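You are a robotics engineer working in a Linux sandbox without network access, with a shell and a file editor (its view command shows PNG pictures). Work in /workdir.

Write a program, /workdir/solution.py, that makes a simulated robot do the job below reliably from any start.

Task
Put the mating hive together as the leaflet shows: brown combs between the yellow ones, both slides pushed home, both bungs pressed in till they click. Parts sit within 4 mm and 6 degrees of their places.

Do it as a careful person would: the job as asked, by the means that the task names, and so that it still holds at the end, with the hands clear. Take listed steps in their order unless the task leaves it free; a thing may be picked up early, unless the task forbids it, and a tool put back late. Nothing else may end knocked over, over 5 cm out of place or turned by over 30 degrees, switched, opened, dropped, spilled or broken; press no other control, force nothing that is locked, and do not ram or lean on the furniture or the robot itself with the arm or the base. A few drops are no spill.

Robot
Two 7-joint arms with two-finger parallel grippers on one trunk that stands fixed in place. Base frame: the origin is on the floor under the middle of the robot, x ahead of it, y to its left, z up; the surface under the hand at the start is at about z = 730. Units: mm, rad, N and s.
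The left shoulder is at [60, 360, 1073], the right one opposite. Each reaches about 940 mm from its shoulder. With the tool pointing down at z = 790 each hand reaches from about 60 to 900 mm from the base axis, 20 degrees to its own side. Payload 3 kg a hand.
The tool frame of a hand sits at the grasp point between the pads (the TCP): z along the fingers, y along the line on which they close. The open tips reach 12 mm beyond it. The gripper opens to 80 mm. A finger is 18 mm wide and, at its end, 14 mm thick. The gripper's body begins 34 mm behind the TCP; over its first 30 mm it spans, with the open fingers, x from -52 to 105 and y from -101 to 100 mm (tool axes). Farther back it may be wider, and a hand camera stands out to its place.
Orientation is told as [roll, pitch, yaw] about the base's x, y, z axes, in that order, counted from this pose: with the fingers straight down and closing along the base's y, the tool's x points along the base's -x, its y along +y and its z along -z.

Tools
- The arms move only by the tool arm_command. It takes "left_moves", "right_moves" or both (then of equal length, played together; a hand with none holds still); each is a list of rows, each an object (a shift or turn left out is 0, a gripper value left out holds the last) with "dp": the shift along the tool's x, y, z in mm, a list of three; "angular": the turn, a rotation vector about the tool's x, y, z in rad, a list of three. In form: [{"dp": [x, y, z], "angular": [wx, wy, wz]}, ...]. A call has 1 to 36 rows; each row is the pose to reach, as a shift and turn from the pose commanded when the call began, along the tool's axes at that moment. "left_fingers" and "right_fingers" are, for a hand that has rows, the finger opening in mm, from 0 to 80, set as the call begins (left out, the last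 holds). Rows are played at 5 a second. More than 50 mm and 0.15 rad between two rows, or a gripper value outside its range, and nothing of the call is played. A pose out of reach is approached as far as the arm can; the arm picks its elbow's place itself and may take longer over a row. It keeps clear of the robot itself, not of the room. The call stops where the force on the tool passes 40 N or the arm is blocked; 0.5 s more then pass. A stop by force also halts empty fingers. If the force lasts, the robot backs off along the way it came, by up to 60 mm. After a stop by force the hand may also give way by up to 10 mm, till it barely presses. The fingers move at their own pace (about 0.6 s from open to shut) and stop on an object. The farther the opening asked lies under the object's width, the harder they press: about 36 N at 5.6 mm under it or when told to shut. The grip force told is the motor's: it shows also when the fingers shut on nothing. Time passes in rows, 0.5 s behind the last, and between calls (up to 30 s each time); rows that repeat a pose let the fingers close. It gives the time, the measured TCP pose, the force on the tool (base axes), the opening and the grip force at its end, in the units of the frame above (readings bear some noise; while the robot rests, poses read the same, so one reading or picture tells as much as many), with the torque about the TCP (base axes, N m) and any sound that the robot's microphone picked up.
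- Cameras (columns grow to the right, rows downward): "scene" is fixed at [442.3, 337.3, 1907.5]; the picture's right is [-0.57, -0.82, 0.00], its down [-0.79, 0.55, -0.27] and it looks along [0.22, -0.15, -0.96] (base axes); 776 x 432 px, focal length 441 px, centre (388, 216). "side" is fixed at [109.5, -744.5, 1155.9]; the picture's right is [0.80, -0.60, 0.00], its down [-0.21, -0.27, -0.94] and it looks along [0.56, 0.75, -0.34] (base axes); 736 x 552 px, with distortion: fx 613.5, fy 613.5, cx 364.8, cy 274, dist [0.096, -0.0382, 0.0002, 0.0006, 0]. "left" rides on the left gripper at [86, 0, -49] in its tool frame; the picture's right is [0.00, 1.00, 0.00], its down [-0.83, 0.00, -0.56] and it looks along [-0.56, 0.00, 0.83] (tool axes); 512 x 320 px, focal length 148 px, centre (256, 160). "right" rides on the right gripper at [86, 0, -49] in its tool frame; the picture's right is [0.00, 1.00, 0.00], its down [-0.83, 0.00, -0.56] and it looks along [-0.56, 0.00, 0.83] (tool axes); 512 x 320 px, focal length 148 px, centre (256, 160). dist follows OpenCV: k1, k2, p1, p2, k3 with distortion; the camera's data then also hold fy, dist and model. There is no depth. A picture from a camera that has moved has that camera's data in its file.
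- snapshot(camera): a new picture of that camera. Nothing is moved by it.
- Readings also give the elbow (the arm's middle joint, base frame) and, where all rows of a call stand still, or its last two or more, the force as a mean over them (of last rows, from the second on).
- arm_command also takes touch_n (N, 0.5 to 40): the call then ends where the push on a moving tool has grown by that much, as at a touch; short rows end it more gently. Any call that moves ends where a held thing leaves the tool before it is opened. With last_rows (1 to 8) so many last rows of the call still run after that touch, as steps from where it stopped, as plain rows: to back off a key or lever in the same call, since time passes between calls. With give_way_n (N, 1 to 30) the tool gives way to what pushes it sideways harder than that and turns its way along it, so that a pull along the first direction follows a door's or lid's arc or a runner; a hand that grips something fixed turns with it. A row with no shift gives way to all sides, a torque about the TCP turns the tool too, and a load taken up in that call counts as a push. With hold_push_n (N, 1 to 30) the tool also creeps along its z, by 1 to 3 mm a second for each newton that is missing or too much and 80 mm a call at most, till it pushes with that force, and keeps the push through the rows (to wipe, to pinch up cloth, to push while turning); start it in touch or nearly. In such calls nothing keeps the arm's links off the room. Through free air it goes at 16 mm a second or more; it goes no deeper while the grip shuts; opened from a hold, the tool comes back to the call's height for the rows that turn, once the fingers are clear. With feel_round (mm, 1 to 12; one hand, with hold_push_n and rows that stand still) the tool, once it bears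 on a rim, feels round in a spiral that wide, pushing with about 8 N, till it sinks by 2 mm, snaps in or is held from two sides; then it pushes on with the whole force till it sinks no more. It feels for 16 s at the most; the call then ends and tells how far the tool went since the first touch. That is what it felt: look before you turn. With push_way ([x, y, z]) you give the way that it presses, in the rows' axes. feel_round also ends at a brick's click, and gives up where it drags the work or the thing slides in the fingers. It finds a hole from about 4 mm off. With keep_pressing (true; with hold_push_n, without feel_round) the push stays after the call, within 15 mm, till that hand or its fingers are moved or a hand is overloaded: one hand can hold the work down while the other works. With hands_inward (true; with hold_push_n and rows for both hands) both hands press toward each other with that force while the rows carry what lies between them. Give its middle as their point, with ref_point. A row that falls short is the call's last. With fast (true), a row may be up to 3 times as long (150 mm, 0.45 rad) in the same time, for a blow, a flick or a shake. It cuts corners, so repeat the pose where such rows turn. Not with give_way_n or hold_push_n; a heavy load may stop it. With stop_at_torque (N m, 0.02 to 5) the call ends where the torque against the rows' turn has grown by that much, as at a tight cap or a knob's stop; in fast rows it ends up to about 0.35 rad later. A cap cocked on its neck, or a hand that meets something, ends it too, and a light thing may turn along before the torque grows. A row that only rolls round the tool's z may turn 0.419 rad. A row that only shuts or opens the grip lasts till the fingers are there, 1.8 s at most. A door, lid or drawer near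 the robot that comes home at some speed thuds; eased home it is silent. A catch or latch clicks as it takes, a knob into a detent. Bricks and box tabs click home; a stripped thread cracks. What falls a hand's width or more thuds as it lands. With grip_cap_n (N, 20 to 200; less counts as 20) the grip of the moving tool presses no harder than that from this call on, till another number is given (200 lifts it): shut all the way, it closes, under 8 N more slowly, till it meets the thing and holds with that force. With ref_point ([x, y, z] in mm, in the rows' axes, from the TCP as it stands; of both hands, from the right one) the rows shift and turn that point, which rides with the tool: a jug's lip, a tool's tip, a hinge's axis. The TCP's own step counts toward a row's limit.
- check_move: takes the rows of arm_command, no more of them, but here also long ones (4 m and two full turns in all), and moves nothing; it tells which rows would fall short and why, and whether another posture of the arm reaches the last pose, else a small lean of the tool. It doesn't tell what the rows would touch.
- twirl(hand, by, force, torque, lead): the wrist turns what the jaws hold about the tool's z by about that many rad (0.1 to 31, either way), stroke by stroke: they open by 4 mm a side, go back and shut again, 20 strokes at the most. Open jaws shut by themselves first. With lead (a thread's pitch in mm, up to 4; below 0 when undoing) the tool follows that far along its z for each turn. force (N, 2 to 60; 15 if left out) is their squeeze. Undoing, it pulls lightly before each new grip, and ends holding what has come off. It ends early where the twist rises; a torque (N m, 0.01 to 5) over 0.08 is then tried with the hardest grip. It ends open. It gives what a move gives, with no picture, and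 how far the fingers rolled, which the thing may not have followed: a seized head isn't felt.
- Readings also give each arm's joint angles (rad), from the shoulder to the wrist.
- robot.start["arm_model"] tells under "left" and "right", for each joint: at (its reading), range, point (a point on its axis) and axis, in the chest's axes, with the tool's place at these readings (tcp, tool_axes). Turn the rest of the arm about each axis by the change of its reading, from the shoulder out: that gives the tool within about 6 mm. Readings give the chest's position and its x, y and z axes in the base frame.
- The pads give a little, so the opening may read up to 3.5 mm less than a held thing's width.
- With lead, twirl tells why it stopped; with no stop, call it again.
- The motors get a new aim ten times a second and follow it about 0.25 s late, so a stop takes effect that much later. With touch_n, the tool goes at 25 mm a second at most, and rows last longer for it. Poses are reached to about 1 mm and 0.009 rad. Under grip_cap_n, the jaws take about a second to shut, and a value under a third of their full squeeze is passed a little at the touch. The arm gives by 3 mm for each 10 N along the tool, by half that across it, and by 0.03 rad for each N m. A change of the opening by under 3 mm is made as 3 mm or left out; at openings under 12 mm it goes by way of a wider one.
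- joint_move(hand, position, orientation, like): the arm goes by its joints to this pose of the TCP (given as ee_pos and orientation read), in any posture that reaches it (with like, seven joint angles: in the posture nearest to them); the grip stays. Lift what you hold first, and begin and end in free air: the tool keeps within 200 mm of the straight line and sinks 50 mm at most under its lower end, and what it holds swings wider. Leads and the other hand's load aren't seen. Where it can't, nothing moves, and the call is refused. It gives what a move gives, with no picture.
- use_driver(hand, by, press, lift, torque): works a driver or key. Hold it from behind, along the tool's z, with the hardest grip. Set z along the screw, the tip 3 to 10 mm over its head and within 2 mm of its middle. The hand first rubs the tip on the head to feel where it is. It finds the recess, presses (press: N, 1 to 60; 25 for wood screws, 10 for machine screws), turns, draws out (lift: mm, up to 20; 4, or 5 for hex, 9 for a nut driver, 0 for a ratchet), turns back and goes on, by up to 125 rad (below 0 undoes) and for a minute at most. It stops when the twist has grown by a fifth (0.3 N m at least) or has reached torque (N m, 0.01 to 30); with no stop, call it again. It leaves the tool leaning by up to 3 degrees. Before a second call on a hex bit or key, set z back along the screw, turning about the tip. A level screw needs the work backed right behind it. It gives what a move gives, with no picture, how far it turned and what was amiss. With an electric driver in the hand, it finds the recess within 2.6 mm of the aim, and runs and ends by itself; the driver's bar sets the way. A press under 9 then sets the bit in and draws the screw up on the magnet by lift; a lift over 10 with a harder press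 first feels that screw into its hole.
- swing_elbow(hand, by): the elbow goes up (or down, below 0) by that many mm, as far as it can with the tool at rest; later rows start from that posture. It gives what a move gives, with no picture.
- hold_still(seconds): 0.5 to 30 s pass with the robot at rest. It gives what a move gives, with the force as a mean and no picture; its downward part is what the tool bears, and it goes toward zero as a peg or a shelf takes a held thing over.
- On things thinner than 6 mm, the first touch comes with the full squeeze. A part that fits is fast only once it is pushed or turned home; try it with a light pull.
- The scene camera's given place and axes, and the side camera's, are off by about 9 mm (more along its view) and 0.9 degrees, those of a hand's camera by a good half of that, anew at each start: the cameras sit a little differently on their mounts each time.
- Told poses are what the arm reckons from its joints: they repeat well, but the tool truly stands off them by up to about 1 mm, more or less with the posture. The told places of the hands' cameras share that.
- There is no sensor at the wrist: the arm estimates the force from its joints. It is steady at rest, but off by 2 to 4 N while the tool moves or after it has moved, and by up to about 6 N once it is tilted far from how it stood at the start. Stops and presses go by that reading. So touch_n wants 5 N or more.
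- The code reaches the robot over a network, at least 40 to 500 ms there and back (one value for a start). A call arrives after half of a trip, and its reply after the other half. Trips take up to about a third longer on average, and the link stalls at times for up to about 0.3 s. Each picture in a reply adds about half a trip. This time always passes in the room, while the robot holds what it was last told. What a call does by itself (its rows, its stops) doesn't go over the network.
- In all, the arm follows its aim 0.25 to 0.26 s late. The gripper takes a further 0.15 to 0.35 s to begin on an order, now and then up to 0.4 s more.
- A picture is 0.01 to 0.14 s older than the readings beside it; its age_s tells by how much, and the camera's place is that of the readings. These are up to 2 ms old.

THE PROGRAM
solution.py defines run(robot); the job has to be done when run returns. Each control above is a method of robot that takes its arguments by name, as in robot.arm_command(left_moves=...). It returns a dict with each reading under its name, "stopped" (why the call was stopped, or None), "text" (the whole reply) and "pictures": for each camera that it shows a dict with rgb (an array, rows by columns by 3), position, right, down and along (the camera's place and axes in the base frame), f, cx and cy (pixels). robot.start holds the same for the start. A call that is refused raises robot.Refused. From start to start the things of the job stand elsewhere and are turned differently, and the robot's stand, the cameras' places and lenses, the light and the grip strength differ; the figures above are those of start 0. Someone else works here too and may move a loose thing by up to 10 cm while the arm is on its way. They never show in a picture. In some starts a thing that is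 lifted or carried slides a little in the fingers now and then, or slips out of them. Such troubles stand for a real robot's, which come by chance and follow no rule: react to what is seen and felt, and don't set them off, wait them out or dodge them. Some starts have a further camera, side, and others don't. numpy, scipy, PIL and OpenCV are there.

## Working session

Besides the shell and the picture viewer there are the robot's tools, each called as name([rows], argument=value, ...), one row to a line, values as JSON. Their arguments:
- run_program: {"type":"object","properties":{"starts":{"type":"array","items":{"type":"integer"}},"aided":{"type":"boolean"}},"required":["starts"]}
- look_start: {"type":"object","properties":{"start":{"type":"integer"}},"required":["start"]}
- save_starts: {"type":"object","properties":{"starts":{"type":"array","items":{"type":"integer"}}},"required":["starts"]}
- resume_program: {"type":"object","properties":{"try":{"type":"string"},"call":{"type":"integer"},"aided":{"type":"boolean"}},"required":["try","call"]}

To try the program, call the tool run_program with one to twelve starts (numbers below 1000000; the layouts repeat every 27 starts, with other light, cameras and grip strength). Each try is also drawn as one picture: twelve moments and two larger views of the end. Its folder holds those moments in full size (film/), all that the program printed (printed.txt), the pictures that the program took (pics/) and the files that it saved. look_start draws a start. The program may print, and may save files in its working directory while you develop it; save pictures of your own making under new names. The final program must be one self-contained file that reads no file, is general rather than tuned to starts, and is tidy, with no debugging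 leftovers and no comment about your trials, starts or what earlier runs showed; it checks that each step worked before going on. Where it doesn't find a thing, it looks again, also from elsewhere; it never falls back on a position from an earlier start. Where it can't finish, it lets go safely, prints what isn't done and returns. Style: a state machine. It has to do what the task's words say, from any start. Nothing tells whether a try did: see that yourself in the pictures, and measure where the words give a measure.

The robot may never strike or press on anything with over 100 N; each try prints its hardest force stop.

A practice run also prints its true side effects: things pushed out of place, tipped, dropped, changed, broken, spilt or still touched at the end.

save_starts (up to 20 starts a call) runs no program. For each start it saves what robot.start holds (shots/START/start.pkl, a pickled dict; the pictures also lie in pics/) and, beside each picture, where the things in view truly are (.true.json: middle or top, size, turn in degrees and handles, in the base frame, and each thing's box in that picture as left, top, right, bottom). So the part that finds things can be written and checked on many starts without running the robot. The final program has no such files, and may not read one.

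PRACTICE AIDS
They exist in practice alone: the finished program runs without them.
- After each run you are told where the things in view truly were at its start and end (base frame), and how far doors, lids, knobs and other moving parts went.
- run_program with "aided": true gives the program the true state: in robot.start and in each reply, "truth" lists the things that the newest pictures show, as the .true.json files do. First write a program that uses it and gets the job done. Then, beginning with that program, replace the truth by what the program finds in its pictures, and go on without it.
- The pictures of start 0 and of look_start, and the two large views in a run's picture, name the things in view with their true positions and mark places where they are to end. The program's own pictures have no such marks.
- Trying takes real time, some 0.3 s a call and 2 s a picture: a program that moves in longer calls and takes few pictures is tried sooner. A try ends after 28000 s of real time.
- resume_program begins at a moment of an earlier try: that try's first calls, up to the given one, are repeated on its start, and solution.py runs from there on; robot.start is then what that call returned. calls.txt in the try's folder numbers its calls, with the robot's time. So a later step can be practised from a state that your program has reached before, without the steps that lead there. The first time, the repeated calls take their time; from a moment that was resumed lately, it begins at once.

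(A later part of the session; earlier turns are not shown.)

run_program(starts=[270,271,272,273,274,275,276,277,278,279,280,281], aided=true)

```text
start 270: the program ran to its end; ended at 237 s after 82 calls; force stops 0; side effects: none; picture: runs/048_start270/film.png
truly, at the start (base frame, mm): hive body middle [847.0, 42.0, 792.0], turned -81.0 degrees; floor slide middle [630.0, 35.0, 740.0], turned -88.0 degrees; entrance slide middle [623.0, -138.0, 772.0], turned -76.0 degrees; queen grid middle [639.0, -200.0, 788.0], turned -76.0 degrees; syrup feeder middle [630.0, -287.0, 779.0], turned -91.0 degrees; foundation frame middle [607.0, 262.0, 794.0], turned -87.0 degrees; comb frame middle [601.0, 382.0, 794.0], turned -87.0 degrees; comb frame middle [605.0, 302.0, 794.0], turned -87.0 degrees; comb frame middle [609.0, 222.0, 794.0], turned -87.0 degrees; foundation frame middle [603.0, 342.0, 794.0], turned -87.0 degrees; crown board middle [795.0, 406.0, 743.0], turned -99.0 degrees; hive roof middle [893.0, -335.0, 775.0], turned -13.0 degrees; cork bung middle [594.0, -383.0, 741.0], turned -19.0 degrees; cork bung middle [652.0, -360.0, 741.0], turned -16.0 degrees; frame rack middle [605.0, 302.0, 783.0], turned -87.0 degrees; slotted block middle [632.0, -174.0, 743.0], turned -76.0 degrees
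truly, at the end (base frame, mm): hive body middle [889.0, 1.0, 792.0], turned -89.0 degrees; floor slide middle [584.0, 48.0, 740.0], turned -88.0 degrees; entrance slide middle [623.0, -138.0, 772.0], turned -76.0 degrees; queen grid middle [639.0, -200.0, 788.0], turned -76.0 degrees; syrup feeder middle [630.0, -287.0, 779.0], turned -91.0 degrees; foundation frame middle [607.0, 262.0, 794.0], turned -87.0 degrees; comb frame middle [601.0, 382.0, 794.0], turned -87.0 degrees; comb frame middle [605.0, 302.0, 794.0], turned -87.0 degrees; comb frame middle [609.0, 222.0, 794.0], turned -87.0 degrees; foundation frame middle [603.0, 342.0, 794.0], turned -87.0 degrees; crown board middle [795.0, 406.0, 743.0], turned -99.0 degrees; hive roof middle [893.0, -335.0, 775.0], turned -13.0 degrees; cork bung middle [594.0, -383.0, 741.0], turned -19.0 degrees; cork bung middle [652.0, -360.0, 741.0], turned -16.0 degrees; frame rack middle [605.0, 302.0, 783.0], turned -87.0 degrees; slotted block middle [632.0, -174.0, 743.0], turned -76.0 degrees

start 271: the program ran to its end; ended at 782 s after 432 calls; force stops 0; side effects: none; picture: runs/048_start271/film.png
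truly, at the start (base frame, mm): hive body middle [897.0, -13.0, 792.0], turned -164.0 degrees; floor slide middle [629.0, 70.0, 740.0], turned -86.0 degrees; entrance slide middle [624.0, -95.0, 772.0], turned -79.0 degrees; queen grid middle [636.0, -158.0, 788.0], turned -79.0 degrees; syrup feeder middle [651.0, -257.0, 779.0], turned -102.0 degrees; foundation frame middle [616.0, 279.0, 794.0], turned -108.0 degrees; comb frame middle [653.0, 393.0, 794.0], turned -108.0 degrees; comb frame middle [629.0, 317.0, 794.0], turned -108.0 degrees; comb frame middle [604.0, 241.0, 794.0], turned -108.0 degrees; foundation frame middle [641.0, 355.0, 794.0], turned -108.0 degrees; crown board middle [835.0, 433.0, 743.0], turned -92.0 degrees; hive roof middle [840.0, -311.0, 775.0], turned 102.0 degrees; cork bung middle [608.0, -336.0, 741.0], turned -30.0 degrees; cork bung middle [677.0, -400.0, 741.0], turned -118.0 degrees; frame rack middle [629.0, 317.0, 783.0], turned -108.0 degrees; slotted block middle [631.0, -132.0, 743.0], turned -79.0 degrees
truly, at the end (base frame, mm): hive body middle [768.0, 26.0, 792.0], turned -80.0 degrees; floor slide middle [750.0, 5.0, 748.0], turned -80.0 degrees; entrance slide middle [745.0, 157.0, 785.0], turned -80.0 degrees; queen grid middle [782.0, -51.0, 800.0], turned -80.0 degrees; syrup feeder middle [789.0, -87.0, 797.0], turned -80.0 degrees; foundation frame middle [754.0, 111.0, 805.0], turned -80.0 degrees; comb frame middle [765.0, 40.0, 805.0], turned -80.0 degrees; comb frame middle [759.0, 75.0, 805.0], turned -80.0 degrees; comb frame middle [772.0, 6.0, 805.0], turned 100.0 degrees; foundation frame middle [778.0, -28.0, 805.0], turned 100.0 degrees; crown board middle [769.0, 9.0, 868.0], turned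 -80.0 degrees; hive roof middle [770.0, 9.0, 886.0], turned 100.0 degrees; cork bung middle [783.0, -70.0, 866.0], turned -50.0 degrees; frame rack middle [629.0, 317.0, 783.0], turned -108.0 degrees; slotted block middle [631.0, -131.0, 743.0], turned -79.0 degrees

start 272: the program ran to its end; ended at 930 s after 482 calls; force stops 0; side effects: none; picture: runs/048_start272/film.png
truly, at the start (base frame, mm): hive body middle [830.0, 67.0, 792.0], turned 83.0 degrees; floor slide middle [625.0, 61.0, 740.0], turned 90.0 degrees; entrance slide middle [644.0, -182.0, 772.0], turned -93.0 degrees; queen grid middle [641.0, -246.0, 788.0], turned -93.0 degrees; syrup feeder middle [617.0, -323.0, 779.0], turned -75.0 degrees; foundation frame middle [632.0, 296.0, 794.0], turned -92.0 degrees; comb frame middle [637.0, 416.0, 794.0], turned -92.0 degrees; comb frame middle [633.0, 336.0, 794.0], turned -92.0 degrees; comb frame middle [630.0, 256.0, 794.0], turned -92.0 degrees; foundation frame middle [635.0, 376.0, 794.0], turned -92.0 degrees; crown board middle [816.0, 449.0, 743.0], turned 84.0 degrees; hive roof middle [922.0, -360.0, 775.0], turned -155.0 degrees; cork bung middle [606.0, -467.0, 741.0], turned 104.0 degrees; cork bung middle [692.0, -422.0, 741.0], turned 18.0 degrees; frame rack middle [633.0, 336.0, 783.0], turned -92.0 degrees; slotted block middle [642.0, -219.0, 743.0], turned -93.0 degrees
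truly, at the end (base frame, mm): hive body middle [731.0, 7.0, 792.0], turned -90.0 degrees; floor slide middle [709.0, -11.0, 748.0], turned -90.0 degrees; entrance slide middle [731.0, 139.0, 785.0], turned -90.0 degrees; queen grid middle [733.0, -72.0, 800.0], turned -90.0 degrees; syrup feeder middle [732.0, -107.0, 797.0], turned -90.0 degrees; foundation frame middle [732.0, 92.0, 805.0], turned -90.0 degrees; comb frame middle [730.0, 23.0, 805.0], turned -90.0 degrees; comb frame middle [730.0, 57.0, 805.0], turned -90.0 degrees; comb frame middle [731.0, -12.0, 805.0], turned -90.0 degrees; foundation frame middle [731.0, -48.0, 805.0], turned 90.0 degrees; crown board middle [731.0, -11.0, 868.0], turned 90.0 degrees; hive roof middle [731.0, -12.0, 886.0], turned -90.0 degrees; cork bung middle [731.0, -91.0, 866.0], turned 134.0 degrees; frame rack middle [633.0, 336.0, 783.0], turned -92.0 degrees; slotted block middle [643.0, -219.0, 743.0], turned -92.0 degrees

start 273: the program ran to its end; ended at 1185 s after 760 calls; force stops 0; side effects: none; picture: runs/048_start273/film.png
truly, at the start (base frame, mm): hive body middle [832.0, 29.0, 792.0], turned 86.0 degrees; floor slide middle [646.0, 17.0, 740.0], turned -84.0 degrees; entrance slide middle [623.0, -206.0, 751.0], turned 83.0 degrees; queen grid middle [597.0, -272.0, 788.0], turned -93.0 degrees; syrup feeder middle [669.0, -558.0, 779.0], turned -104.0 degrees; foundation frame middle [637.0, 258.0, 794.0], turned -89.0 degrees; comb frame middle [636.0, 378.0, 794.0], turned -89.0 degrees; comb frame middle [637.0, 298.0, 794.0], turned -89.0 degrees; comb frame middle [638.0, 218.0, 794.0], turned -89.0 degrees; foundation frame middle [636.0, 338.0, 794.0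], turned -89.0 degrees; crown board middle [818.0, 366.0, 743.0], turned -91.0 degrees; hive roof middle [893.0, -363.0, 775.0], turned 115.0 degrees; cork bung middle [624.0, -335.0, 741.0], turned 63.0 degrees; cork bung middle [556.0, -365.0, 741.0], turned -7.0 degrees; frame rack middle [637.0, 298.0, 783.0], turned -89.0 degrees; slotted block middle [599.0, -245.0, 743.0], turned -93.0 degrees
truly, at the end (base frame, mm): hive body middle [732.0, 10.0, 792.0], turned -89.0 degrees; floor slide middle [710.0, -9.0, 748.0], turned -89.0 degrees; entrance slide middle [731.0, 142.0, 785.0], turned -89.0 degrees; queen grid middle [733.0, -69.0, 800.0], turned -89.0 degrees; syrup feeder middle [733.0, -106.0, 797.0], turned -89.0 degrees; foundation frame middle [730.0, 94.0, 805.0], turned -90.0 degrees; comb frame middle [731.0, 25.0, 805.0], turned -89.0 degrees; comb frame middle [730.0, 60.0, 805.0], turned -89.0 degrees; comb frame middle [732.0, -10.0, 805.0], turned -89.0 degrees; foundation frame middle [731.0, -45.0, 805.0], turned 91.0 degrees; crown board middle [731.0, -9.0, 868.0], turned -90.0 degrees; hive roof middle [731.0, -10.0, 886.0], turned -89.0 degrees; cork bung middle [731.0, 71.0, 867.0], turned 124.0 degrees; cork bung middle [731.0, -89.0, 867.0], turned -6.0 degrees; frame rack middle [637.0, 297.0, 783.0], turned -89.0 degrees; slotted block middle [599.0, -246.0, 743.0], turned -93.0 degrees

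start 274: the program ran to its end; ended at 1042 s after 480 calls; force stops 0; side effects: none; picture: runs/048_start274/film.png
truly, at the start (base frame, mm): hive body middle [828.0, 88.0, 792.0], turned -98.0 degrees; floor slide middle [634.0, 66.0, 740.0], turned -87.0 degrees; entrance slide middle [631.0, -127.0, 772.0], turned -98.0 degrees; queen grid middle [622.0, -190.0, 788.0], turned -98.0 degrees; syrup feeder middle [671.0, -263.0, 779.0], turned -83.0 degrees; foundation frame middle [646.0, 346.0, 794.0], turned -92.0 degrees; comb frame middle [649.0, 466.0, 794.0], turned -92.0 degrees; comb frame middle [647.0, 386.0, 794.0], turned -92.0 degrees; comb frame middle [645.0, 306.0, 794.0], turned -92.0 degrees; foundation frame middle [648.0, 426.0, 794.0], turned -92.0 degrees; crown board middle [840.0, 470.0, 743.0], turned -94.0 degrees; hive roof middle [852.0, -343.0, 775.0], turned -93.0 degrees; cork bung middle [574.0, -318.0, 741.0], turned 35.0 degrees; cork bung middle [682.0, -337.0, 741.0], turned -8.0 degrees; slotted block middle [626.0, -164.0, 743.0], turned -98.0 degrees; frame rack middle [647.0, 386.0, 783.0], turned -92.0 degrees
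truly, at the end (base frame, mm): hive body middle [731.0, 48.0, 792.0], turned -95.0 degrees; floor slide middle [709.0, 32.0, 748.0], turned -95.0 degrees; entrance slide middle [743.0, 180.0, 785.0], turned -95.0 degrees; queen grid middle [725.0, -29.0, 800.0], turned -95.0 degrees; syrup feeder middle [722.0, -68.0, 797.0], turned -95.0 degrees; foundation frame middle [739.0, 132.0, 805.0], turned -95.0 degrees; comb frame middle [732.0, 62.0, 805.0], turned -95.0 degrees; comb frame middle [735.0, 97.0, 805.0], turned -95.0 degrees; comb frame middle [729.0, 28.0, 805.0], turned -95.0 degrees; foundation frame middle [727.0, -8.0, 805.0], turned -95.0 degrees; crown board middle [730.0, 29.0, 868.0], turned -95.0 degrees; hive roof middle [730.0, 31.0, 886.0], turned -95.0 degrees; cork bung middle [723.0, -51.0, 866.0], turned 60.0 degrees; cork bung middle [737.0, 108.0, 866.0], turned -48.0 degrees; frame rack middle [647.0, 386.0, 783.0], turned -92.0 degrees; slotted block middle [626.0, -164.0, 743.0], turned -98.0 degrees

start 275: the program ran to its end; ended at 946 s after 446 calls; force stops 0; side effects: none; picture: runs/048_start275/film.png
truly, at the start (base frame, mm): hive body middle [924.0, -158.0, 792.0], turned 26.0 degrees; floor slide middle [637.0, -101.0, 740.0], turned -81.0 degrees; entrance slide middle [619.0, -269.0, 772.0], turned -105.0 degrees; queen grid middle [603.0, -331.0, 788.0], turned -105.0 degrees; syrup feeder middle [644.0, -429.0, 779.0], turned -88.0 degrees; foundation frame middle [627.0, 134.0, 794.0], turned -95.0 degrees; comb frame middle [636.0, 253.0, 794.0], turned -95.0 degrees; comb frame middle [630.0, 174.0, 794.0], turned -95.0 degrees; comb frame middle [624.0, 94.0, 794.0], turned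 -95.0 degrees; foundation frame middle [633.0, 213.0, 794.0], turned -95.0 degrees; crown board middle [799.0, 248.0, 743.0], turned -92.0 degrees; hive roof middle [865.0, -484.0, 775.0], turned -69.0 degrees; cork bung middle [593.0, -545.0, 741.0], turned -61.0 degrees; cork bung middle [667.0, -539.0, 741.0], turned 155.0 degrees; frame rack middle [630.0, 174.0, 783.0], turned -95.0 degrees; slotted block middle [609.0, -306.0, 743.0], turned -105.0 degrees
truly, at the end (base frame, mm): hive body middle [752.0, -74.0, 792.0], turned -95.0 degrees; floor slide middle [728.0, -90.0, 748.0], turned -95.0 degrees; entrance slide middle [763.0, 58.0, 785.0], turned -95.0 degrees; queen grid middle [746.0, -152.0, 800.0], turned -95.0 degrees; syrup feeder middle [741.0, -189.0, 797.0], turned -95.0 degrees; foundation frame middle [760.0, 11.0, 805.0], turned -95.0 degrees; comb frame middle [753.0, -58.0, 805.0], turned -95.0 degrees; comb frame middle [756.0, -25.0, 805.0], turned -95.0 degrees; comb frame middle [749.0, -93.0, 805.0], turned -95.0 degrees; foundation frame middle [747.0, -129.0, 805.0], turned 85.0 degrees; crown board middle [750.0, -92.0, 868.0], turned -95.0 degrees; hive roof middle [749.0, -92.0, 886.0], turned -95.0 degrees; cork bung middle [742.0, -172.0, 866.0], turned -36.0 degrees; slotted block middle [609.0, -305.0, 743.0], turned -105.0 degrees; frame rack middle [630.0, 174.0, 783.0], turned -95.0 degrees

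start 276: the program ran to its end; ended at 778 s after 405 calls; force stops 1, the hardest at 40 N; side effects: none; picture: runs/048_start276/film.png
truly, at the start (base frame, mm): hive body middle [823.0, 14.0, 792.0], turned -95.0 degrees; floor slide middle [639.0, 45.0, 740.0], turned -86.0 degrees; entrance slide middle [620.0, -163.0, 772.0], turned -73.0 degrees; queen grid middle [639.0, -224.0, 788.0], turned -73.0 degrees; syrup feeder middle [646.0, -310.0, 779.0], turned -81.0 degrees; foundation frame middle [610.0, 287.0, 794.0], turned -84.0 degrees; comb frame middle [598.0, 406.0, 794.0], turned -84.0 degrees; comb frame middle [606.0, 327.0, 794.0], turned -84.0 degrees; comb frame middle [614.0, 247.0, 794.0], turned -84.0 degrees; foundation frame middle [602.0, 366.0, 794.0], turned -84.0 degrees; crown board middle [788.0, 348.0, 743.0], turned -91.0 degrees; hive roof middle [863.0, -359.0, 775.0], turned -113.0 degrees; cork bung middle [658.0, -485.0, 741.0], turned -32.0 degrees; cork bung middle [582.0, -381.0, 741.0], turned 66.0 degrees; frame rack middle [606.0, 327.0, 783.0], turned -84.0 degrees; slotted block middle [631.0, -199.0, 743.0], turned -73.0 degrees
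truly, at the end (base frame, mm): hive body middle [743.0, 28.0, 792.0], turned -100.0 degrees; floor slide middle [718.0, 15.0, 748.0], turned -99.0 degrees; entrance slide middle [764.0, 158.0, 785.0], turned -100.0 degrees; queen grid middle [730.0, -49.0, 800.0], turned -100.0 degrees; syrup feeder middle [724.0, -86.0, 797.0], turned -100.0 degrees; foundation frame middle [757.0, 112.0, 805.0], turned -99.0 degrees; comb frame middle [745.0, 43.0, 805.0], turned -100.0 degrees; comb frame middle [751.0, 77.0, 805.0], turned -99.0 degrees; comb frame middle [739.0, 8.0, 805.0], turned -99.0 degrees; foundation frame middle [733.0, -26.0, 805.0], turned -100.0 degrees; crown board middle [740.0, 9.0, 868.0], turned -99.0 degrees; hive roof middle [740.0, 10.0, 886.0], turned -99.0 degrees; cork bung middle [753.0, 88.0, 867.0], turned 79.0 degrees; cork bung middle [727.0, -70.0, 867.0], turned 86.0 degrees; frame rack middle [606.0, 326.0, 783.0], turned -84.0 degrees; slotted block middle [631.0, -198.0, 743.0], turned -74.0 degrees

start 277: the program ran to its end; ended at 797 s after 444 calls; force stops 0; side effects: none; picture: runs/048_start277/film.png
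truly, at the start (base frame, mm): hive body middle [851.0, 99.0, 792.0], turned 89.0 degrees; floor slide middle [635.0, 53.0, 740.0], turned -96.0 degrees; entrance slide middle [626.0, -103.0, 772.0], turned -75.0 degrees; queen grid middle [642.0, -165.0, 788.0], turned -75.0 degrees; syrup feeder middle [704.0, -432.0, 779.0], turned 78.0 degrees; foundation frame middle [614.0, 251.0, 794.0], turned -90.0 degrees; comb frame middle [613.0, 371.0, 794.0], turned -90.0 degrees; comb frame middle [613.0, 291.0, 794.0], turned -90.0 degrees; comb frame middle [614.0, 211.0, 794.0], turned -90.0 degrees; foundation frame middle [613.0, 331.0, 794.0], turned -90.0 degrees; crown board middle [823.0, 445.0, 743.0], turned 65.0 degrees; hive roof middle [922.0, -296.0, 775.0], turned -105.0 degrees; cork bung middle [591.0, -375.0, 741.0], turned -4.0 degrees; cork bung middle [623.0, -239.0, 741.0], turned 131.0 degrees; frame rack middle [613.0, 291.0, 783.0], turned -90.0 degrees; slotted block middle [635.0, -139.0, 743.0], turned -75.0 degrees
truly, at the end (base frame, mm): hive body middle [767.0, 27.0, 792.0], turned -80.0 degrees; floor slide middle [749.0, 6.0, 748.0], turned -80.0 degrees; entrance slide middle [745.0, 158.0, 785.0], turned -80.0 degrees; queen grid middle [780.0, -50.0, 800.0], turned -80.0 degrees; syrup feeder middle [787.0, -86.0, 797.0], turned 101.0 degrees; foundation frame middle [752.0, 112.0, 805.0], turned -80.0 degrees; comb frame middle [764.0, 43.0, 805.0], turned -80.0 degrees; comb frame middle [758.0, 76.0, 805.0], turned -80.0 degrees; comb frame middle [772.0, 8.0, 805.0], turned 100.0 degrees; foundation frame middle [777.0, -27.0, 805.0], turned 100.0 degrees; crown board middle [772.0, 9.0, 868.0], turned -80.0 degrees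; hive roof middle [770.0, 10.0, 886.0], turned -80.0 degrees; cork bung middle [758.0, 88.0, 867.0], turned -55.0 degrees; cork bung middle [785.0, -70.0, 866.0], turned 140.0 degrees; frame rack middle [613.0, 291.0, 783.0], turned -90.0 degrees; slotted block middle [635.0, -138.0, 743.0], turned -75.0 degrees

start 278: the program ran to its end; ended at 868 s after 443 calls; force stops 0; side effects: none; picture: runs/048_start278/film.png
truly, at the start (base frame, mm): hive body middle [847.0, -12.0, 792.0], turned -98.0 degrees; floor slide middle [623.0, -95.0, 740.0], turned -88.0 degrees; entrance slide middle [650.0, -249.0, 772.0], turned -92.0 degrees; queen grid middle [648.0, -313.0, 788.0], turned -92.0 degrees; syrup feeder middle [629.0, -399.0, 779.0], turned -91.0 degrees; foundation frame middle [609.0, 195.0, 794.0], turned -98.0 degrees; comb frame middle [626.0, 313.0, 794.0], turned -98.0 degrees; comb frame middle [614.0, 234.0, 794.0], turned -98.0 degrees; comb frame middle [603.0, 155.0, 794.0], turned -98.0 degrees; foundation frame middle [620.0, 274.0, 794.0], turned -98.0 degrees; crown board middle [835.0, 414.0, 743.0], turned 64.0 degrees; hive roof middle [863.0, -381.0, 775.0], turned -75.0 degrees; cork bung middle [620.0, -491.0, 741.0], turned -14.0 degrees; cork bung middle [694.0, -504.0, 741.0], turned -11.0 degrees; frame rack middle [614.0, 234.0, 783.0], turned -98.0 degrees; slotted block middle [649.0, -286.0, 743.0], turned -92.0 degrees
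truly, at the end (base frame, mm): hive body middle [743.0, -12.0, 792.0], turned -95.0 degrees; floor slide middle [719.0, -29.0, 748.0], turned -95.0 degrees; entrance slide middle [754.0, 119.0, 785.0], turned -95.0 degrees; queen grid middle [736.0, -91.0, 800.0], turned -95.0 degrees; syrup feeder middle [733.0, -127.0, 797.0], turned -96.0 degrees; foundation frame middle [751.0, 72.0, 805.0], turned -96.0 degrees; comb frame middle [743.0, 2.0, 805.0], turned -95.0 degrees; comb frame middle [746.0, 37.0, 805.0], turned -95.0 degrees; comb frame middle [740.0, -33.0, 805.0], turned -95.0 degrees; foundation frame middle [738.0, -67.0, 805.0], turned 85.0 degrees; crown board middle [741.0, -30.0, 868.0], turned 85.0 degrees; hive roof middle [741.0, -31.0, 886.0], turned -95.0 degrees; cork bung middle [734.0, -109.0, 867.0], turned 10.0 degrees; cork bung middle [749.0, 50.0, 867.0], turned 14.0 degrees; frame rack middle [614.0, 234.0, 783.0], turned -98.0 degrees; slotted block middle [649.0, -287.0, 743.0], turned -92.0 degrees

start 279: the program ran to its end; ended at 797 s after 413 calls; force stops 0; side effects: none; picture: runs/048_start279/film.png
truly, at the start (base frame, mm): hive body middle [797.0, -114.0, 792.0], turned -91.0 degrees; floor slide middle [620.0, -109.0, 740.0], turned -87.0 degrees; entrance slide middle [643.0, -290.0, 772.0], turned -96.0 degrees; queen grid middle [637.0, -354.0, 788.0], turned -96.0 degrees; syrup feeder middle [597.0, -441.0, 779.0], turned -104.0 degrees; foundation frame middle [631.0, 213.0, 794.0], turned -79.0 degrees; comb frame middle [608.0, 331.0, 794.0], turned -79.0 degrees; comb frame middle [624.0, 252.0, 794.0], turned -79.0 degrees; comb frame middle [639.0, 174.0, 794.0], turned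 -79.0 degrees; foundation frame middle [616.0, 291.0, 794.0], turned -79.0 degrees; crown board middle [800.0, 263.0, 743.0], turned -89.0 degrees; hive roof middle [905.0, -436.0, 775.0], turned -90.0 degrees; cork bung middle [599.0, -559.0, 741.0], turned -66.0 degrees; cork bung middle [758.0, -546.0, 741.0], turned -24.0 degrees; frame rack middle [624.0, 252.0, 783.0], turned -79.0 degrees; slotted block middle [640.0, -327.0, 743.0], turned -96.0 degrees
truly, at the end (base frame, mm): hive body middle [729.0, -51.0, 792.0], turned -90.0 degrees; floor slide middle [707.0, -70.0, 748.0], turned -90.0 degrees; entrance slide middle [727.0, 81.0, 785.0], turned -90.0 degrees; queen grid middle [730.0, -128.0, 800.0], turned -89.0 degrees; syrup feeder middle [729.0, -167.0, 797.0], turned -90.0 degrees; foundation frame middle [728.0, 33.0, 805.0], turned -90.0 degrees; comb frame middle [729.0, -37.0, 805.0], turned -89.0 degrees; comb frame middle [730.0, -2.0, 805.0], turned -90.0 degrees; comb frame middle [728.0, -71.0, 805.0], turned -90.0 degrees; foundation frame middle [730.0, -106.0, 805.0], turned 90.0 degrees; crown board middle [731.0, -69.0, 868.0], turned -90.0 degrees; hive roof middle [730.0, -70.0, 886.0], turned -90.0 degrees; cork bung middle [730.0, 11.0, 867.0], turned 7.0 degrees; frame rack middle [624.0, 252.0, 783.0], turned -79.0 degrees; slotted block middle [640.0, -326.0, 743.0], turned -96.0 degrees

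start 280: the program ran to its end; ended at 805 s after 465 calls; force stops 0; side effects: none; picture: runs/048_start280/film.png
truly, at the start (base frame, mm): hive body middle [902.0, 12.0, 792.0], turned 168.0 degrees; floor slide middle [625.0, 98.0, 740.0], turned -85.0 degrees; entrance slide middle [637.0, -65.0, 772.0], turned -103.0 degrees; queen grid middle [623.0, -128.0, 788.0], turned -103.0 degrees; syrup feeder middle [580.0, -228.0, 779.0], turned -89.0 degrees; foundation frame middle [631.0, 314.0, 794.0], turned -94.0 degrees; comb frame middle [639.0, 434.0, 794.0], turned -94.0 degrees; comb frame middle [634.0, 354.0, 794.0], turned -94.0 degrees; comb frame middle [628.0, 275.0, 794.0], turned -94.0 degrees; foundation frame middle [636.0, 394.0, 794.0], turned -94.0 degrees; crown board middle [834.0, 383.0, 743.0], turned 92.0 degrees; hive roof middle [901.0, -316.0, 775.0], turned -24.0 degrees; cork bung middle [592.0, -314.0, 741.0], turned 9.0 degrees; cork bung middle [655.0, -310.0, 741.0], turned 36.0 degrees; frame rack middle [634.0, 354.0, 783.0], turned -94.0 degrees; slotted block middle [629.0, -102.0, 743.0], turned -103.0 degrees
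truly, at the end (base frame, mm): hive body middle [779.0, 30.0, 792.0], turned -80.0 degrees; floor slide middle [761.0, 8.0, 748.0], turned -80.0 degrees; entrance slide middle [756.0, 160.0, 785.0], turned -80.0 degrees; queen grid middle [794.0, -48.0, 800.0], turned -80.0 degrees; syrup feeder middle [799.0, -83.0, 797.0], turned -80.0 degrees; foundation frame middle [763.0, 113.0, 805.0], turned -80.0 degrees; comb frame middle [777.0, 44.0, 805.0], turned 100.0 degrees; comb frame middle [770.0, 79.0, 805.0], turned -80.0 degrees; comb frame middle [782.0, 10.0, 805.0], turned -80.0 degrees; foundation frame middle [789.0, -25.0, 805.0], turned 100.0 degrees; crown board middle [782.0, 11.0, 868.0], turned 100.0 degrees; hive roof middle [782.0, 11.0, 886.0], turned 100.0 degrees; cork bung middle [796.0, -67.0, 866.0], turned 49.0 degrees; cork bung middle [768.0, 90.0, 866.0], turned 16.0 degrees; frame rack middle [634.0, 353.0, 783.0], turned -94.0 degrees

start 281: the program ran to its end; ended at 1215 s after 634 calls; force stops 0; side effects: none; picture: runs/048_start281/film.png
truly, at the start (base frame, mm): hive body middle [849.0, 59.0, 792.0], turned -79.0 degrees; floor slide middle [649.0, 51.0, 740.0], turned -92.0 degrees; entrance slide middle [652.0, -80.0, 745.0], turned 88.0 degrees; queen grid middle [661.0, -215.0, 788.0], turned -91.0 degrees; syrup feeder middle [653.0, -299.0, 779.0], turned -82.0 degrees; foundation frame middle [612.0, 288.0, 794.0], turned -101.0 degrees; comb frame middle [634.0, 406.0, 794.0], turned -101.0 degrees; comb frame middle [619.0, 327.0, 794.0], turned -101.0 degrees; comb frame middle [605.0, 248.0, 794.0], turned -101.0 degrees; foundation frame middle [627.0, 366.0, 794.0], turned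 -101.0 degrees; crown board middle [815.0, 386.0, 743.0], turned -98.0 degrees; hive roof middle [930.0, -300.0, 775.0], turned -169.0 degrees; cork bung middle [628.0, -428.0, 741.0], turned 15.0 degrees; cork bung middle [715.0, -369.0, 741.0], turned -21.0 degrees; slotted block middle [662.0, -188.0, 743.0], turned -91.0 degrees; frame rack middle [619.0, 327.0, 783.0], turned -101.0 degrees
truly, at the end (base frame, mm): hive body middle [734.0, 37.0, 792.0], turned -89.0 degrees; floor slide middle [713.0, 19.0, 748.0], turned -89.0 degrees; entrance slide middle [733.0, 170.0, 785.0], turned -89.0 degrees; queen grid middle [734.0, -41.0, 800.0], turned -89.0 degrees; syrup feeder middle [732.0, -78.0, 797.0], turned -90.0 degrees; foundation frame middle [732.0, 122.0, 805.0], turned -90.0 degrees; comb frame middle [733.0, 52.0, 805.0], turned -89.0 degrees; comb frame middle [733.0, 87.0, 805.0], turned -90.0 degrees; comb frame middle [733.0, 17.0, 805.0], turned -89.0 degrees; foundation frame middle [734.0, -18.0, 805.0], turned -89.0 degrees; crown board middle [733.0, 18.0, 868.0], turned -89.0 degrees; hive roof middle [733.0, 19.0, 886.0], turned -90.0 degrees; cork bung middle [734.0, -62.0, 866.0], turned 66.0 degrees; frame rack middle [619.0, 327.0, 783.0], turned -101.0 degrees; slotted block middle [662.0, -188.0, 743.0], turned -91.0 degrees
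```

```bash
cd /workdir; dev/sm 048; dev/lg 048_start270 0 90
```

```text
== 048_start270 FINISH#82 230s
   GRIP#27 floor slide: the floor isn't where it was
   fallen v[36, 38, 40, 42] floor (537.4 46.1 734.0 y92.3 l179.6) m0.77 w0.74 p1.39 err[  1.7  -0.  -15.9] yaw92/
   found floor (537.4 46.1 734.0 y92.3 l179.6) m0.77 w0.74 err[  1.7  -0.  -15.9] yaw92/-88 tilt0
   PLAN#56 floor slide: no way to do it++
   Not done: floor slide
   Not done: entrance slide
   Not done: queen grid
   Not done: feeder
   Not done: brown comb 2
   Not done: brown comb 1
   Not done: brown comb 3
   Not done: yellow frame by the grid
   Not done: yellow frame by the entrance
   Not done: crown board
   Not done: bung 1
   Not done: bung 2
   Not done: roof
== 048_start271 FINISH#430 776s
   APPROACH#380 roof: the roof isn't where it was
   fallen v[389, 391, 393, 395] roof (827.6 -361.5 730.0 y-77.7 l0.0) m0.76 w0.72 p1.13 err[-0.4  0.5 -0.4] yaw-7
   found roof (827.6 -361.5 730.0 y-77.7 l0.0) m0.76 w0.72 err[-0.4  0.5 -0.4] yaw-77/102 tilt0
== 048_start272 FINISH#481 923s
   CARRY#62 floor slide: the held thing left the tool
   fallen v[71, 74, 77, 79] floor (674.2 61.5 730.1 y89.9 l0.0) m0.74 w0.69 p1.83 err[-1.2  0.6 -0.3] yaw89/90 ti
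   found floor (674.2 61.5 730.1 y89.9 l0.0) m0.74 w0.69 err[-1.2  0.6 -0.3] yaw89/90 tilt0
== 048_start273 FINISH#759 1180s
   CARRY#105 entrance slide: the held thing left the tool
   fallen v[115, 118, 121, 123] gate (642.6 -24.5 731.9 y58.7 l69.0) m0.72 w0.65 p1.88 err[-0.3 -0.4  0. ] yaw58/
   found gate (642.6 -24.5 731.9 y58.7 l69.0) m0.72 w0.65 err[-0.3 -0.4  0. ] yaw58/60 tilt68
   INSERT#210 queen grid: it doesn't go in
   APPROACH#582 crown board: the crown isn't where it was
   found crown (858.4 450.8 730.0 y-90.3 l0.0) m0.79 w0.56 err[-0.6  0.8  0. ] yaw-90/-90 tilt0
   GRIP#592 crown board: the crown isn't where it was
   found crown (859.2 450.8 730.1 y-90.4 l0.0) m0.75 w0.71 err[0.2 0.8 0.1] yaw-90/-90 tilt0
   CHECK#619 crown board: it isn't home
== 048_start274 FINISH#479 1036s
   CARRY#302 bung 1: the held thing left the tool
   fallen v[311, 313, 315, 317] bung (683.1 -305.1 730.0 y-0.1 l0.0) m0.48 w0.43 p0.43 err[ 0.1  4.9 -5.8] yaw0/-
   fallen v[320, 322, 324, 326] bung (682.5 -321.1 746.6 y-99.3 l92.9) m0.63 w0.56 p0.78 err[ 0.6  0.1 -1. ] yaw-
   found bung (682.5 -321.1 746.6 y-99.3 l92.9) m0.63 w0.56 err[ 0.6  0.1 -1. ] yaw-99/-6 tilt93
   CARRY#352 bung 1: the held thing left the tool
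   fallen v[362, 364, 366, 368] bung (569.5 15.2 758.7 y122.6 l177.2) m0.61 w0.53 p0.53 err[ 0.8 -0.3  6.5] yaw12
   fallen v[371, 373, 375, 377] bung (569.6 14.8 729.4 y-179.4 l1.6) m0.69 w0.61 p0.66 err[ 0.2 -0.2 -0.4] yaw-17
   found bung (569.6 14.8 729.4 y-179.4 l1.6) m0.69 w0.61 err[ 0.2 -0.2 -0.4] yaw-179/-72 tilt0
== 048_start275 FINISH#445 940s
== 048_start276 FINISH#404 772s
   CARRY#101 queen grid: the held thing left the tool
   fallen v[108, 110, 112, 114] grid (642.1 -221.3 735.7 y-72.9 l1.4) m0.77 w0.67 p1.25 err[-0.  -0.2 -0.4] yaw-7
   found grid (642.1 -221.3 735.7 y-72.9 l1.4) m0.77 w0.67 err[-0.  -0.2 -0.4] yaw-72/-73 tilt1
== 048_start277 FINISH#443 792s
   APPROACH#24 floor slide: the body isn't where it was
   found body (902.1 110.5 730.0 y88.3 l0.0) m0.70 w0.64 err[-1.4  0.8  0.5] yaw88/88 tilt0
== 048_start278 FINISH#442 863s
== 048_start279 FINISH#412 792s
== 048_start280 FINISH#464 800s
== 048_start281 FINISH#633 1209s
   CARRY#323 bung 1: the held thing left the tool
   fallen v[332, 334, 336, 338] bung (712.5 -368.9 730.0 y0.2 l0.0) m0.70 w0.59 p0.80 err[-0.5  0.1  0.2] yaw0/-2
   fallen v[341, 343, 345, 347] bung (712.5 -368.8 730.0 y0.4 l0.0) m0.65 w0.57 p0.70 err[-0.5  0.2  0.2] yaw0/-2
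   found bung (712.5 -368.8 730.0 y0.4 l0.0) m0.65 w0.57 err[-0.5  0.2  0.2] yaw0/-21 tilt0
   CARRY#386 bung 2: the held thing left the tool
   fallen v[395, 397, 399, 401] bung (611.0 -403.1 730.0 y0.1 l0.0) m0.71 w0.59 p0.86 err[-1.  -0.1  0.2] yaw0/35
   fallen v[404, 406, 408, 410] bung (611.0 -403.0 730.0 y-0.1 l0.0) m0.65 w0.59 p0.75 err[-1.   0.   0.2] yaw0/3
   found bung (611.0 -403.0 730.0 y-0.1 l0.0) m0.65 w0.59 err[-1.   0.   0.2] yaw0/35 tilt0
   CHECK#433 crown board: it isn't home
   CARRY#514 roof: the held thing left the tool
   fallen v[523, 525, 527, 529] roof (931.3 -299.6 730.0 y-168.6 l0.0) m0.77 w0.75 p1.11 err[ 0.3 -0.6 -0.4] yaw-
   found roof (931.3 -299.6 730.0 y-168.6 l0.0) m0.77 w0.75 err[ 0.3 -0.6 -0.4] yaw-168/-169 tilt0
   GRIP#561 roof: the roof isn't where it was
   found roof (1000.2 -317.5 730.0 y-168.6 l0.0) m0.78 w0.70 err[-0.8  0.5 -0.4] yaw-168/-169 tilt0
SURVEY [floor slide] #0 0s cpu1
    roof (892.8 -335.2 730.0 y-12.8 l0.0) m0.77 w0.73 p0.85 err[-0.2 -0.2 -0.4] yaw-12/-13 tilt0
    body (848.9 23.9 730.0 y-81.0 l0.0) m0.68 w0.62 p0.69 err[-0.9 -0.6  0.5] yaw-81/-81 tilt0
    floor (581.7 33.6 730.0 y-88.3 l0.0) m0.79 w0.76 p0.84 err[ 0.1  0.1 -0.3] yaw-88/-88 tilt0
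    crown (794.6 406.0 730.0 y-98.7 l0.0) m0.81 w0.73 p0.86 err[-0.4 -0.   0. ] yaw-98/-99 tilt0
    rack (604.4 302.5 730.0 y-87.1 l0.1) m0.66 w0.54 p0.50 err[-0.7  0.5  0.2] yaw-87/-87 tilt0
    comb (600.3 382.4 748.0 y-87.1 l0.1) m0.00 w0.00 p0.00 err[-0.7  0.4 -0. ] yaw-87/-87 tilt0
    foundation (602.4 342.5 748.0 y-87.1 l0.1) m0.00 w0.00 p0.00 err[-0.7  0.5 -0. ] yaw-87/-87 tilt0
    comb (604.4 302.5 748.0 y-87.1 l0.1) m0.00 w0.00 p0.00 err[-0.7  0.5 -0. ] yaw-87/-87 tilt0
    foundation (606.4 262.6 748.0 y-87.1 l0.1) m0.00 w0.00 p0.00 err[-0.6  0.6 -0. ] yaw-87/-87 tilt0
    comb (608.4 222.6 748.0 y-87.1 l0.1) m0.00 w0.00 p0.00 err[-0.6  0.6 -0. ] yaw-87/-87 tilt0
    block (631.9 -174.4 730.0 y-76.0 l0.0) m0.75 w0.69 p0.50 
    leaflet (946.3 465.6 729.0 y-86.8 l0.0) m0.62 w0.44 p0.79 
    grid (637.6 -198.5 735.3 y-76.0 l1.6) m0.79 w0.73 p0.60 err[-1.   0.1 -0.7] yaw-75/-76 tilt2
    gate (626.3 -148.7 735.6 y-74.9 l1.0) m0.75 w0.70 p0.66 err[-0.1 -0.2  0.5] yaw-74/-76 tilt3
    feeder (628.5 -287.2 730.1 y-90.9 l0.0) m0.74 w0.71 p0.78 err[-1.5 -0.2  0.3] yaw-90/-91 tilt0
    bung (650.6 -359.7 730.0 y-0.1 l0.0) m0.68 w0.54 p0.50 err[-1.4  0.3  0.2] yaw0/-16 tilt0
    bung (592.8 -382.6 730.0 y-0.0 l0.0) m0.68 w0.53 p0.50 err[-1.2  0.4  0.2] yaw0/-19 tilt0
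CHOOSE [floor slide] #24 61s cpu24
PLAN [floor slide] #24 61s cpu24
   plan floor right (581.7 33.6 730.0 y-88.3 l0.0) -> (780.7 13.1 738.7 y-81.0 l0.0) grip [  0. -24.  17.]  tilt 22
APPROACH [floor slide] #24 61s cpu24
     #25 90s r 23r {fingers: 45.0} [554.4, 33.3, 823.5] F[0.0, -0.2, -1.3] op44.9  
   see v[26, 27] floor m0.77 w0.66 n293 g1.2 d[-1.1 -0.2 -0.1] 0.0deg err[-1.  -0.2 -0.4] yaw-88/-88 tilt0
GRIP [floor slide] #27 90s cpu24
     #28 93s r 6r  [553.6, 32.5, 781.5] F[-0.5, 1.2, -1.5] op44.9  
   see v[29] floor m0.28 w0.19 n250 g0.8 d[ 0. -0.  0.] 0.0deg err[ 45.  -13.2  -0.4] yaw-88/-88 tilt0
floor slide: the floor isnt where it was
RECOVER [floor slide] #29 93s cpu24
   TRUE [(floor, [584.0, 48.0, 740.0], -88.0, 0)]
     #31 97s r 9r  [550.7, 32.9, 858.6] F[0.1, -0.3, -2.4] op44.9  
SEARCH [floor slide] #31 97s cpu24
   fallen v[36, 38, 40, 42] floor (537.4 46.1 734.0 y92.3 l179.6) m0.77 w0.74 p1.39 err[  1.7  -0.  -15.9] yaw92/-88 tilt0 True
   found floor (537.4 46.1 734.0 y92.3 l179.6) m0.77 w0.74 err[  1.7  -0.  -15.9] yaw92/-88 tilt0
CHOOSE [floor slide] #42 125s cpu39
PLAN [floor slide] #42 125s cpu39
   plan body right (848.9 23.9 730.0 y-81.0 l0.0) -> (890.0 -18.1 730.0 y-89.1 l0.0) grip [ 90. -62. 103.]  tilt 15
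APPROACH [floor slide] #42 125s cpu43
     #44 153s r 20r {fingers: 36.0} [802.1, -76.2, 909.4] F[-0.2, -0.8, -1.0] op35.6  
   see v[45, 46] body m0.70 w0.65 n735 g1.0 d[-0.3  0.2 -0. ] 0.2deg err[-1.2 -0.4  0.4] yaw-80/-81 tilt0
GRIP [floor slide] #46 153s cpu43
     #47 156s r 6r  [801.9, -76.0, 867.5] F[-0.4, 0.4, 0.2] op35.6  
   see v[48] body m0.67 w0.59 n496 g0.7 d[ 0.2  0.1 -0. ] 0.1deg err[-1.  -0.3  0.4] yaw-80/-81 tilt0
     #49 161s r 15r {touch_n: 9} [802.3, -74.8, 832.5] F[0.3, -0.9, -0.9] op35.6  
     #50 163s r 4r {fingers: 0.0} [802.5, -75.1, 832.4] F[0.3, 0.4, -1.1] op13.9  
DRAG [floor slide] #50 163s cpu43
     #51 166s r 8r  [829.3, -110.0, 833.2] F[-3.1, -0.7, -5.2] op13.9  
     #52 167s r 3r  [829.7, -108.3, 832.3] F[-1.6, -1.9, -0.9] op13.9  
     #53 169s r 4r {fingers: 36.0} [829.6, -109.1, 833.1] F[-0.3, 0.4, -0.7] op36.0  
     #54 172s r 9r  [829.7, -111.2, 910.4] F[-0.7, -1.2, -0.6] op36.0  
   see v[55, 56] body m0.68 w0.60 n735 g1.1 d[-0.9 -0.3 -0. ] 0.2deg err[-0.3 -0.4  0.5] yaw-89/-89 tilt0
PLAN [floor slide] #56 172s cpu43
floor slide: no way to do it
RECOVER [floor slide] #56 172s cpu46
   TRUE [(floor, [584.0, 48.0, 740.0], -88.0, 0)]
     #58 179s r 9r  [807.1, -118.7, 987.5] F[-0.9, 0.5, -2.0] op36.0  
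SEARCH [floor slide] #58 179s cpu46
   see v[80, 72] roof m0.77 w0.74 n1116 g1.9 d[-0.1 -0.   0. ] 0.0deg err[-0.4 -0.2 -0.4] yaw-12/-13 tilt0
   see v[61, 76] body m0.62 w0.60 n2407 g2.0 d[ 0.1 -0.4  0. ] 0.1deg err[-0.2 -0.7  0.5] yaw-89/-89 tilt0
   see v[74, 69] floor m0.75 w0.72 n650 g1.8 d[-1.3  0.2  0.7] 0.9deg err[  0.4   0.1 -15.2] yaw92/-88 tilt0
   see v[61, 72] crown m0.79 w0.73 n723 g2.4 d[ 0.  -0.5 -0. ] 0.1deg err[-0.4 -0.5  0. ] yaw-98/-99 tilt0
   see v[72, 74] rack m0.61 w0.45 n948 g1.6 d[-0.3 -0.2  0. ] 0.1deg err[-1.   0.3  0.2] yaw-87/-87 tilt0
   see v[80, 63] block m0.73 w0.65 n527 g2.1 d[-0.5 -0.3  0. ] 0.0deg err[-0.5 -0.7 -0.1] yaw-75/-76 tilt0
   see v[61, 74] leaflet m0.67 w0.54 n522 g2.6 d[-0.5 -1.1  1. ] 0.1deg 
   see v[61, 63] feeder m0.73 w0.69 n650 g1.9 d[-0.  -0.7 -0. ] 0.0deg err[-1.5 -0.9  0.2] yaw-90/-91 tilt0
   see v[72, 61] bung m0.67 w0.52 n31 g1.9 d[-0. -0. -0.] 0.0deg err[-1.5  0.3  0.2] yaw0/-16 tilt0
   see v[61, 63] bung m0.65 w0.56 n37 g2.2 d[ 0. -0.  0.] 0.0deg err[-1.1  0.4  0.2] yaw0/-19 tilt0
CHOOSE [floor slide] #81 230s cpu49
PLAN [floor slide] #81 230s cpu49
floor slide: no way to do it
RECOVER [floor slide] #81 230s cpu52
   TRUE [(floor, [584.0, 48.0, 740.0], -88.0, 0)]
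CHOOSE [floor slide] #82 230s cpu52
PLAN [floor slide] #82 230s cpu52
floor slide: no way to do it
FINISH [floor slide] #82 230s cpu55
Not done: floor slide
Not done: entrance slide
Not done: queen grid
Not done: feeder
Not done: brown comb 2
Not done: brown comb 1
Not done: brown comb 3
Not done: yellow frame by the grid
Not done: yellow frame by the entrance
Not done: crown board
Not done: bung 1
Not done: bung 2
Not done: roof
```

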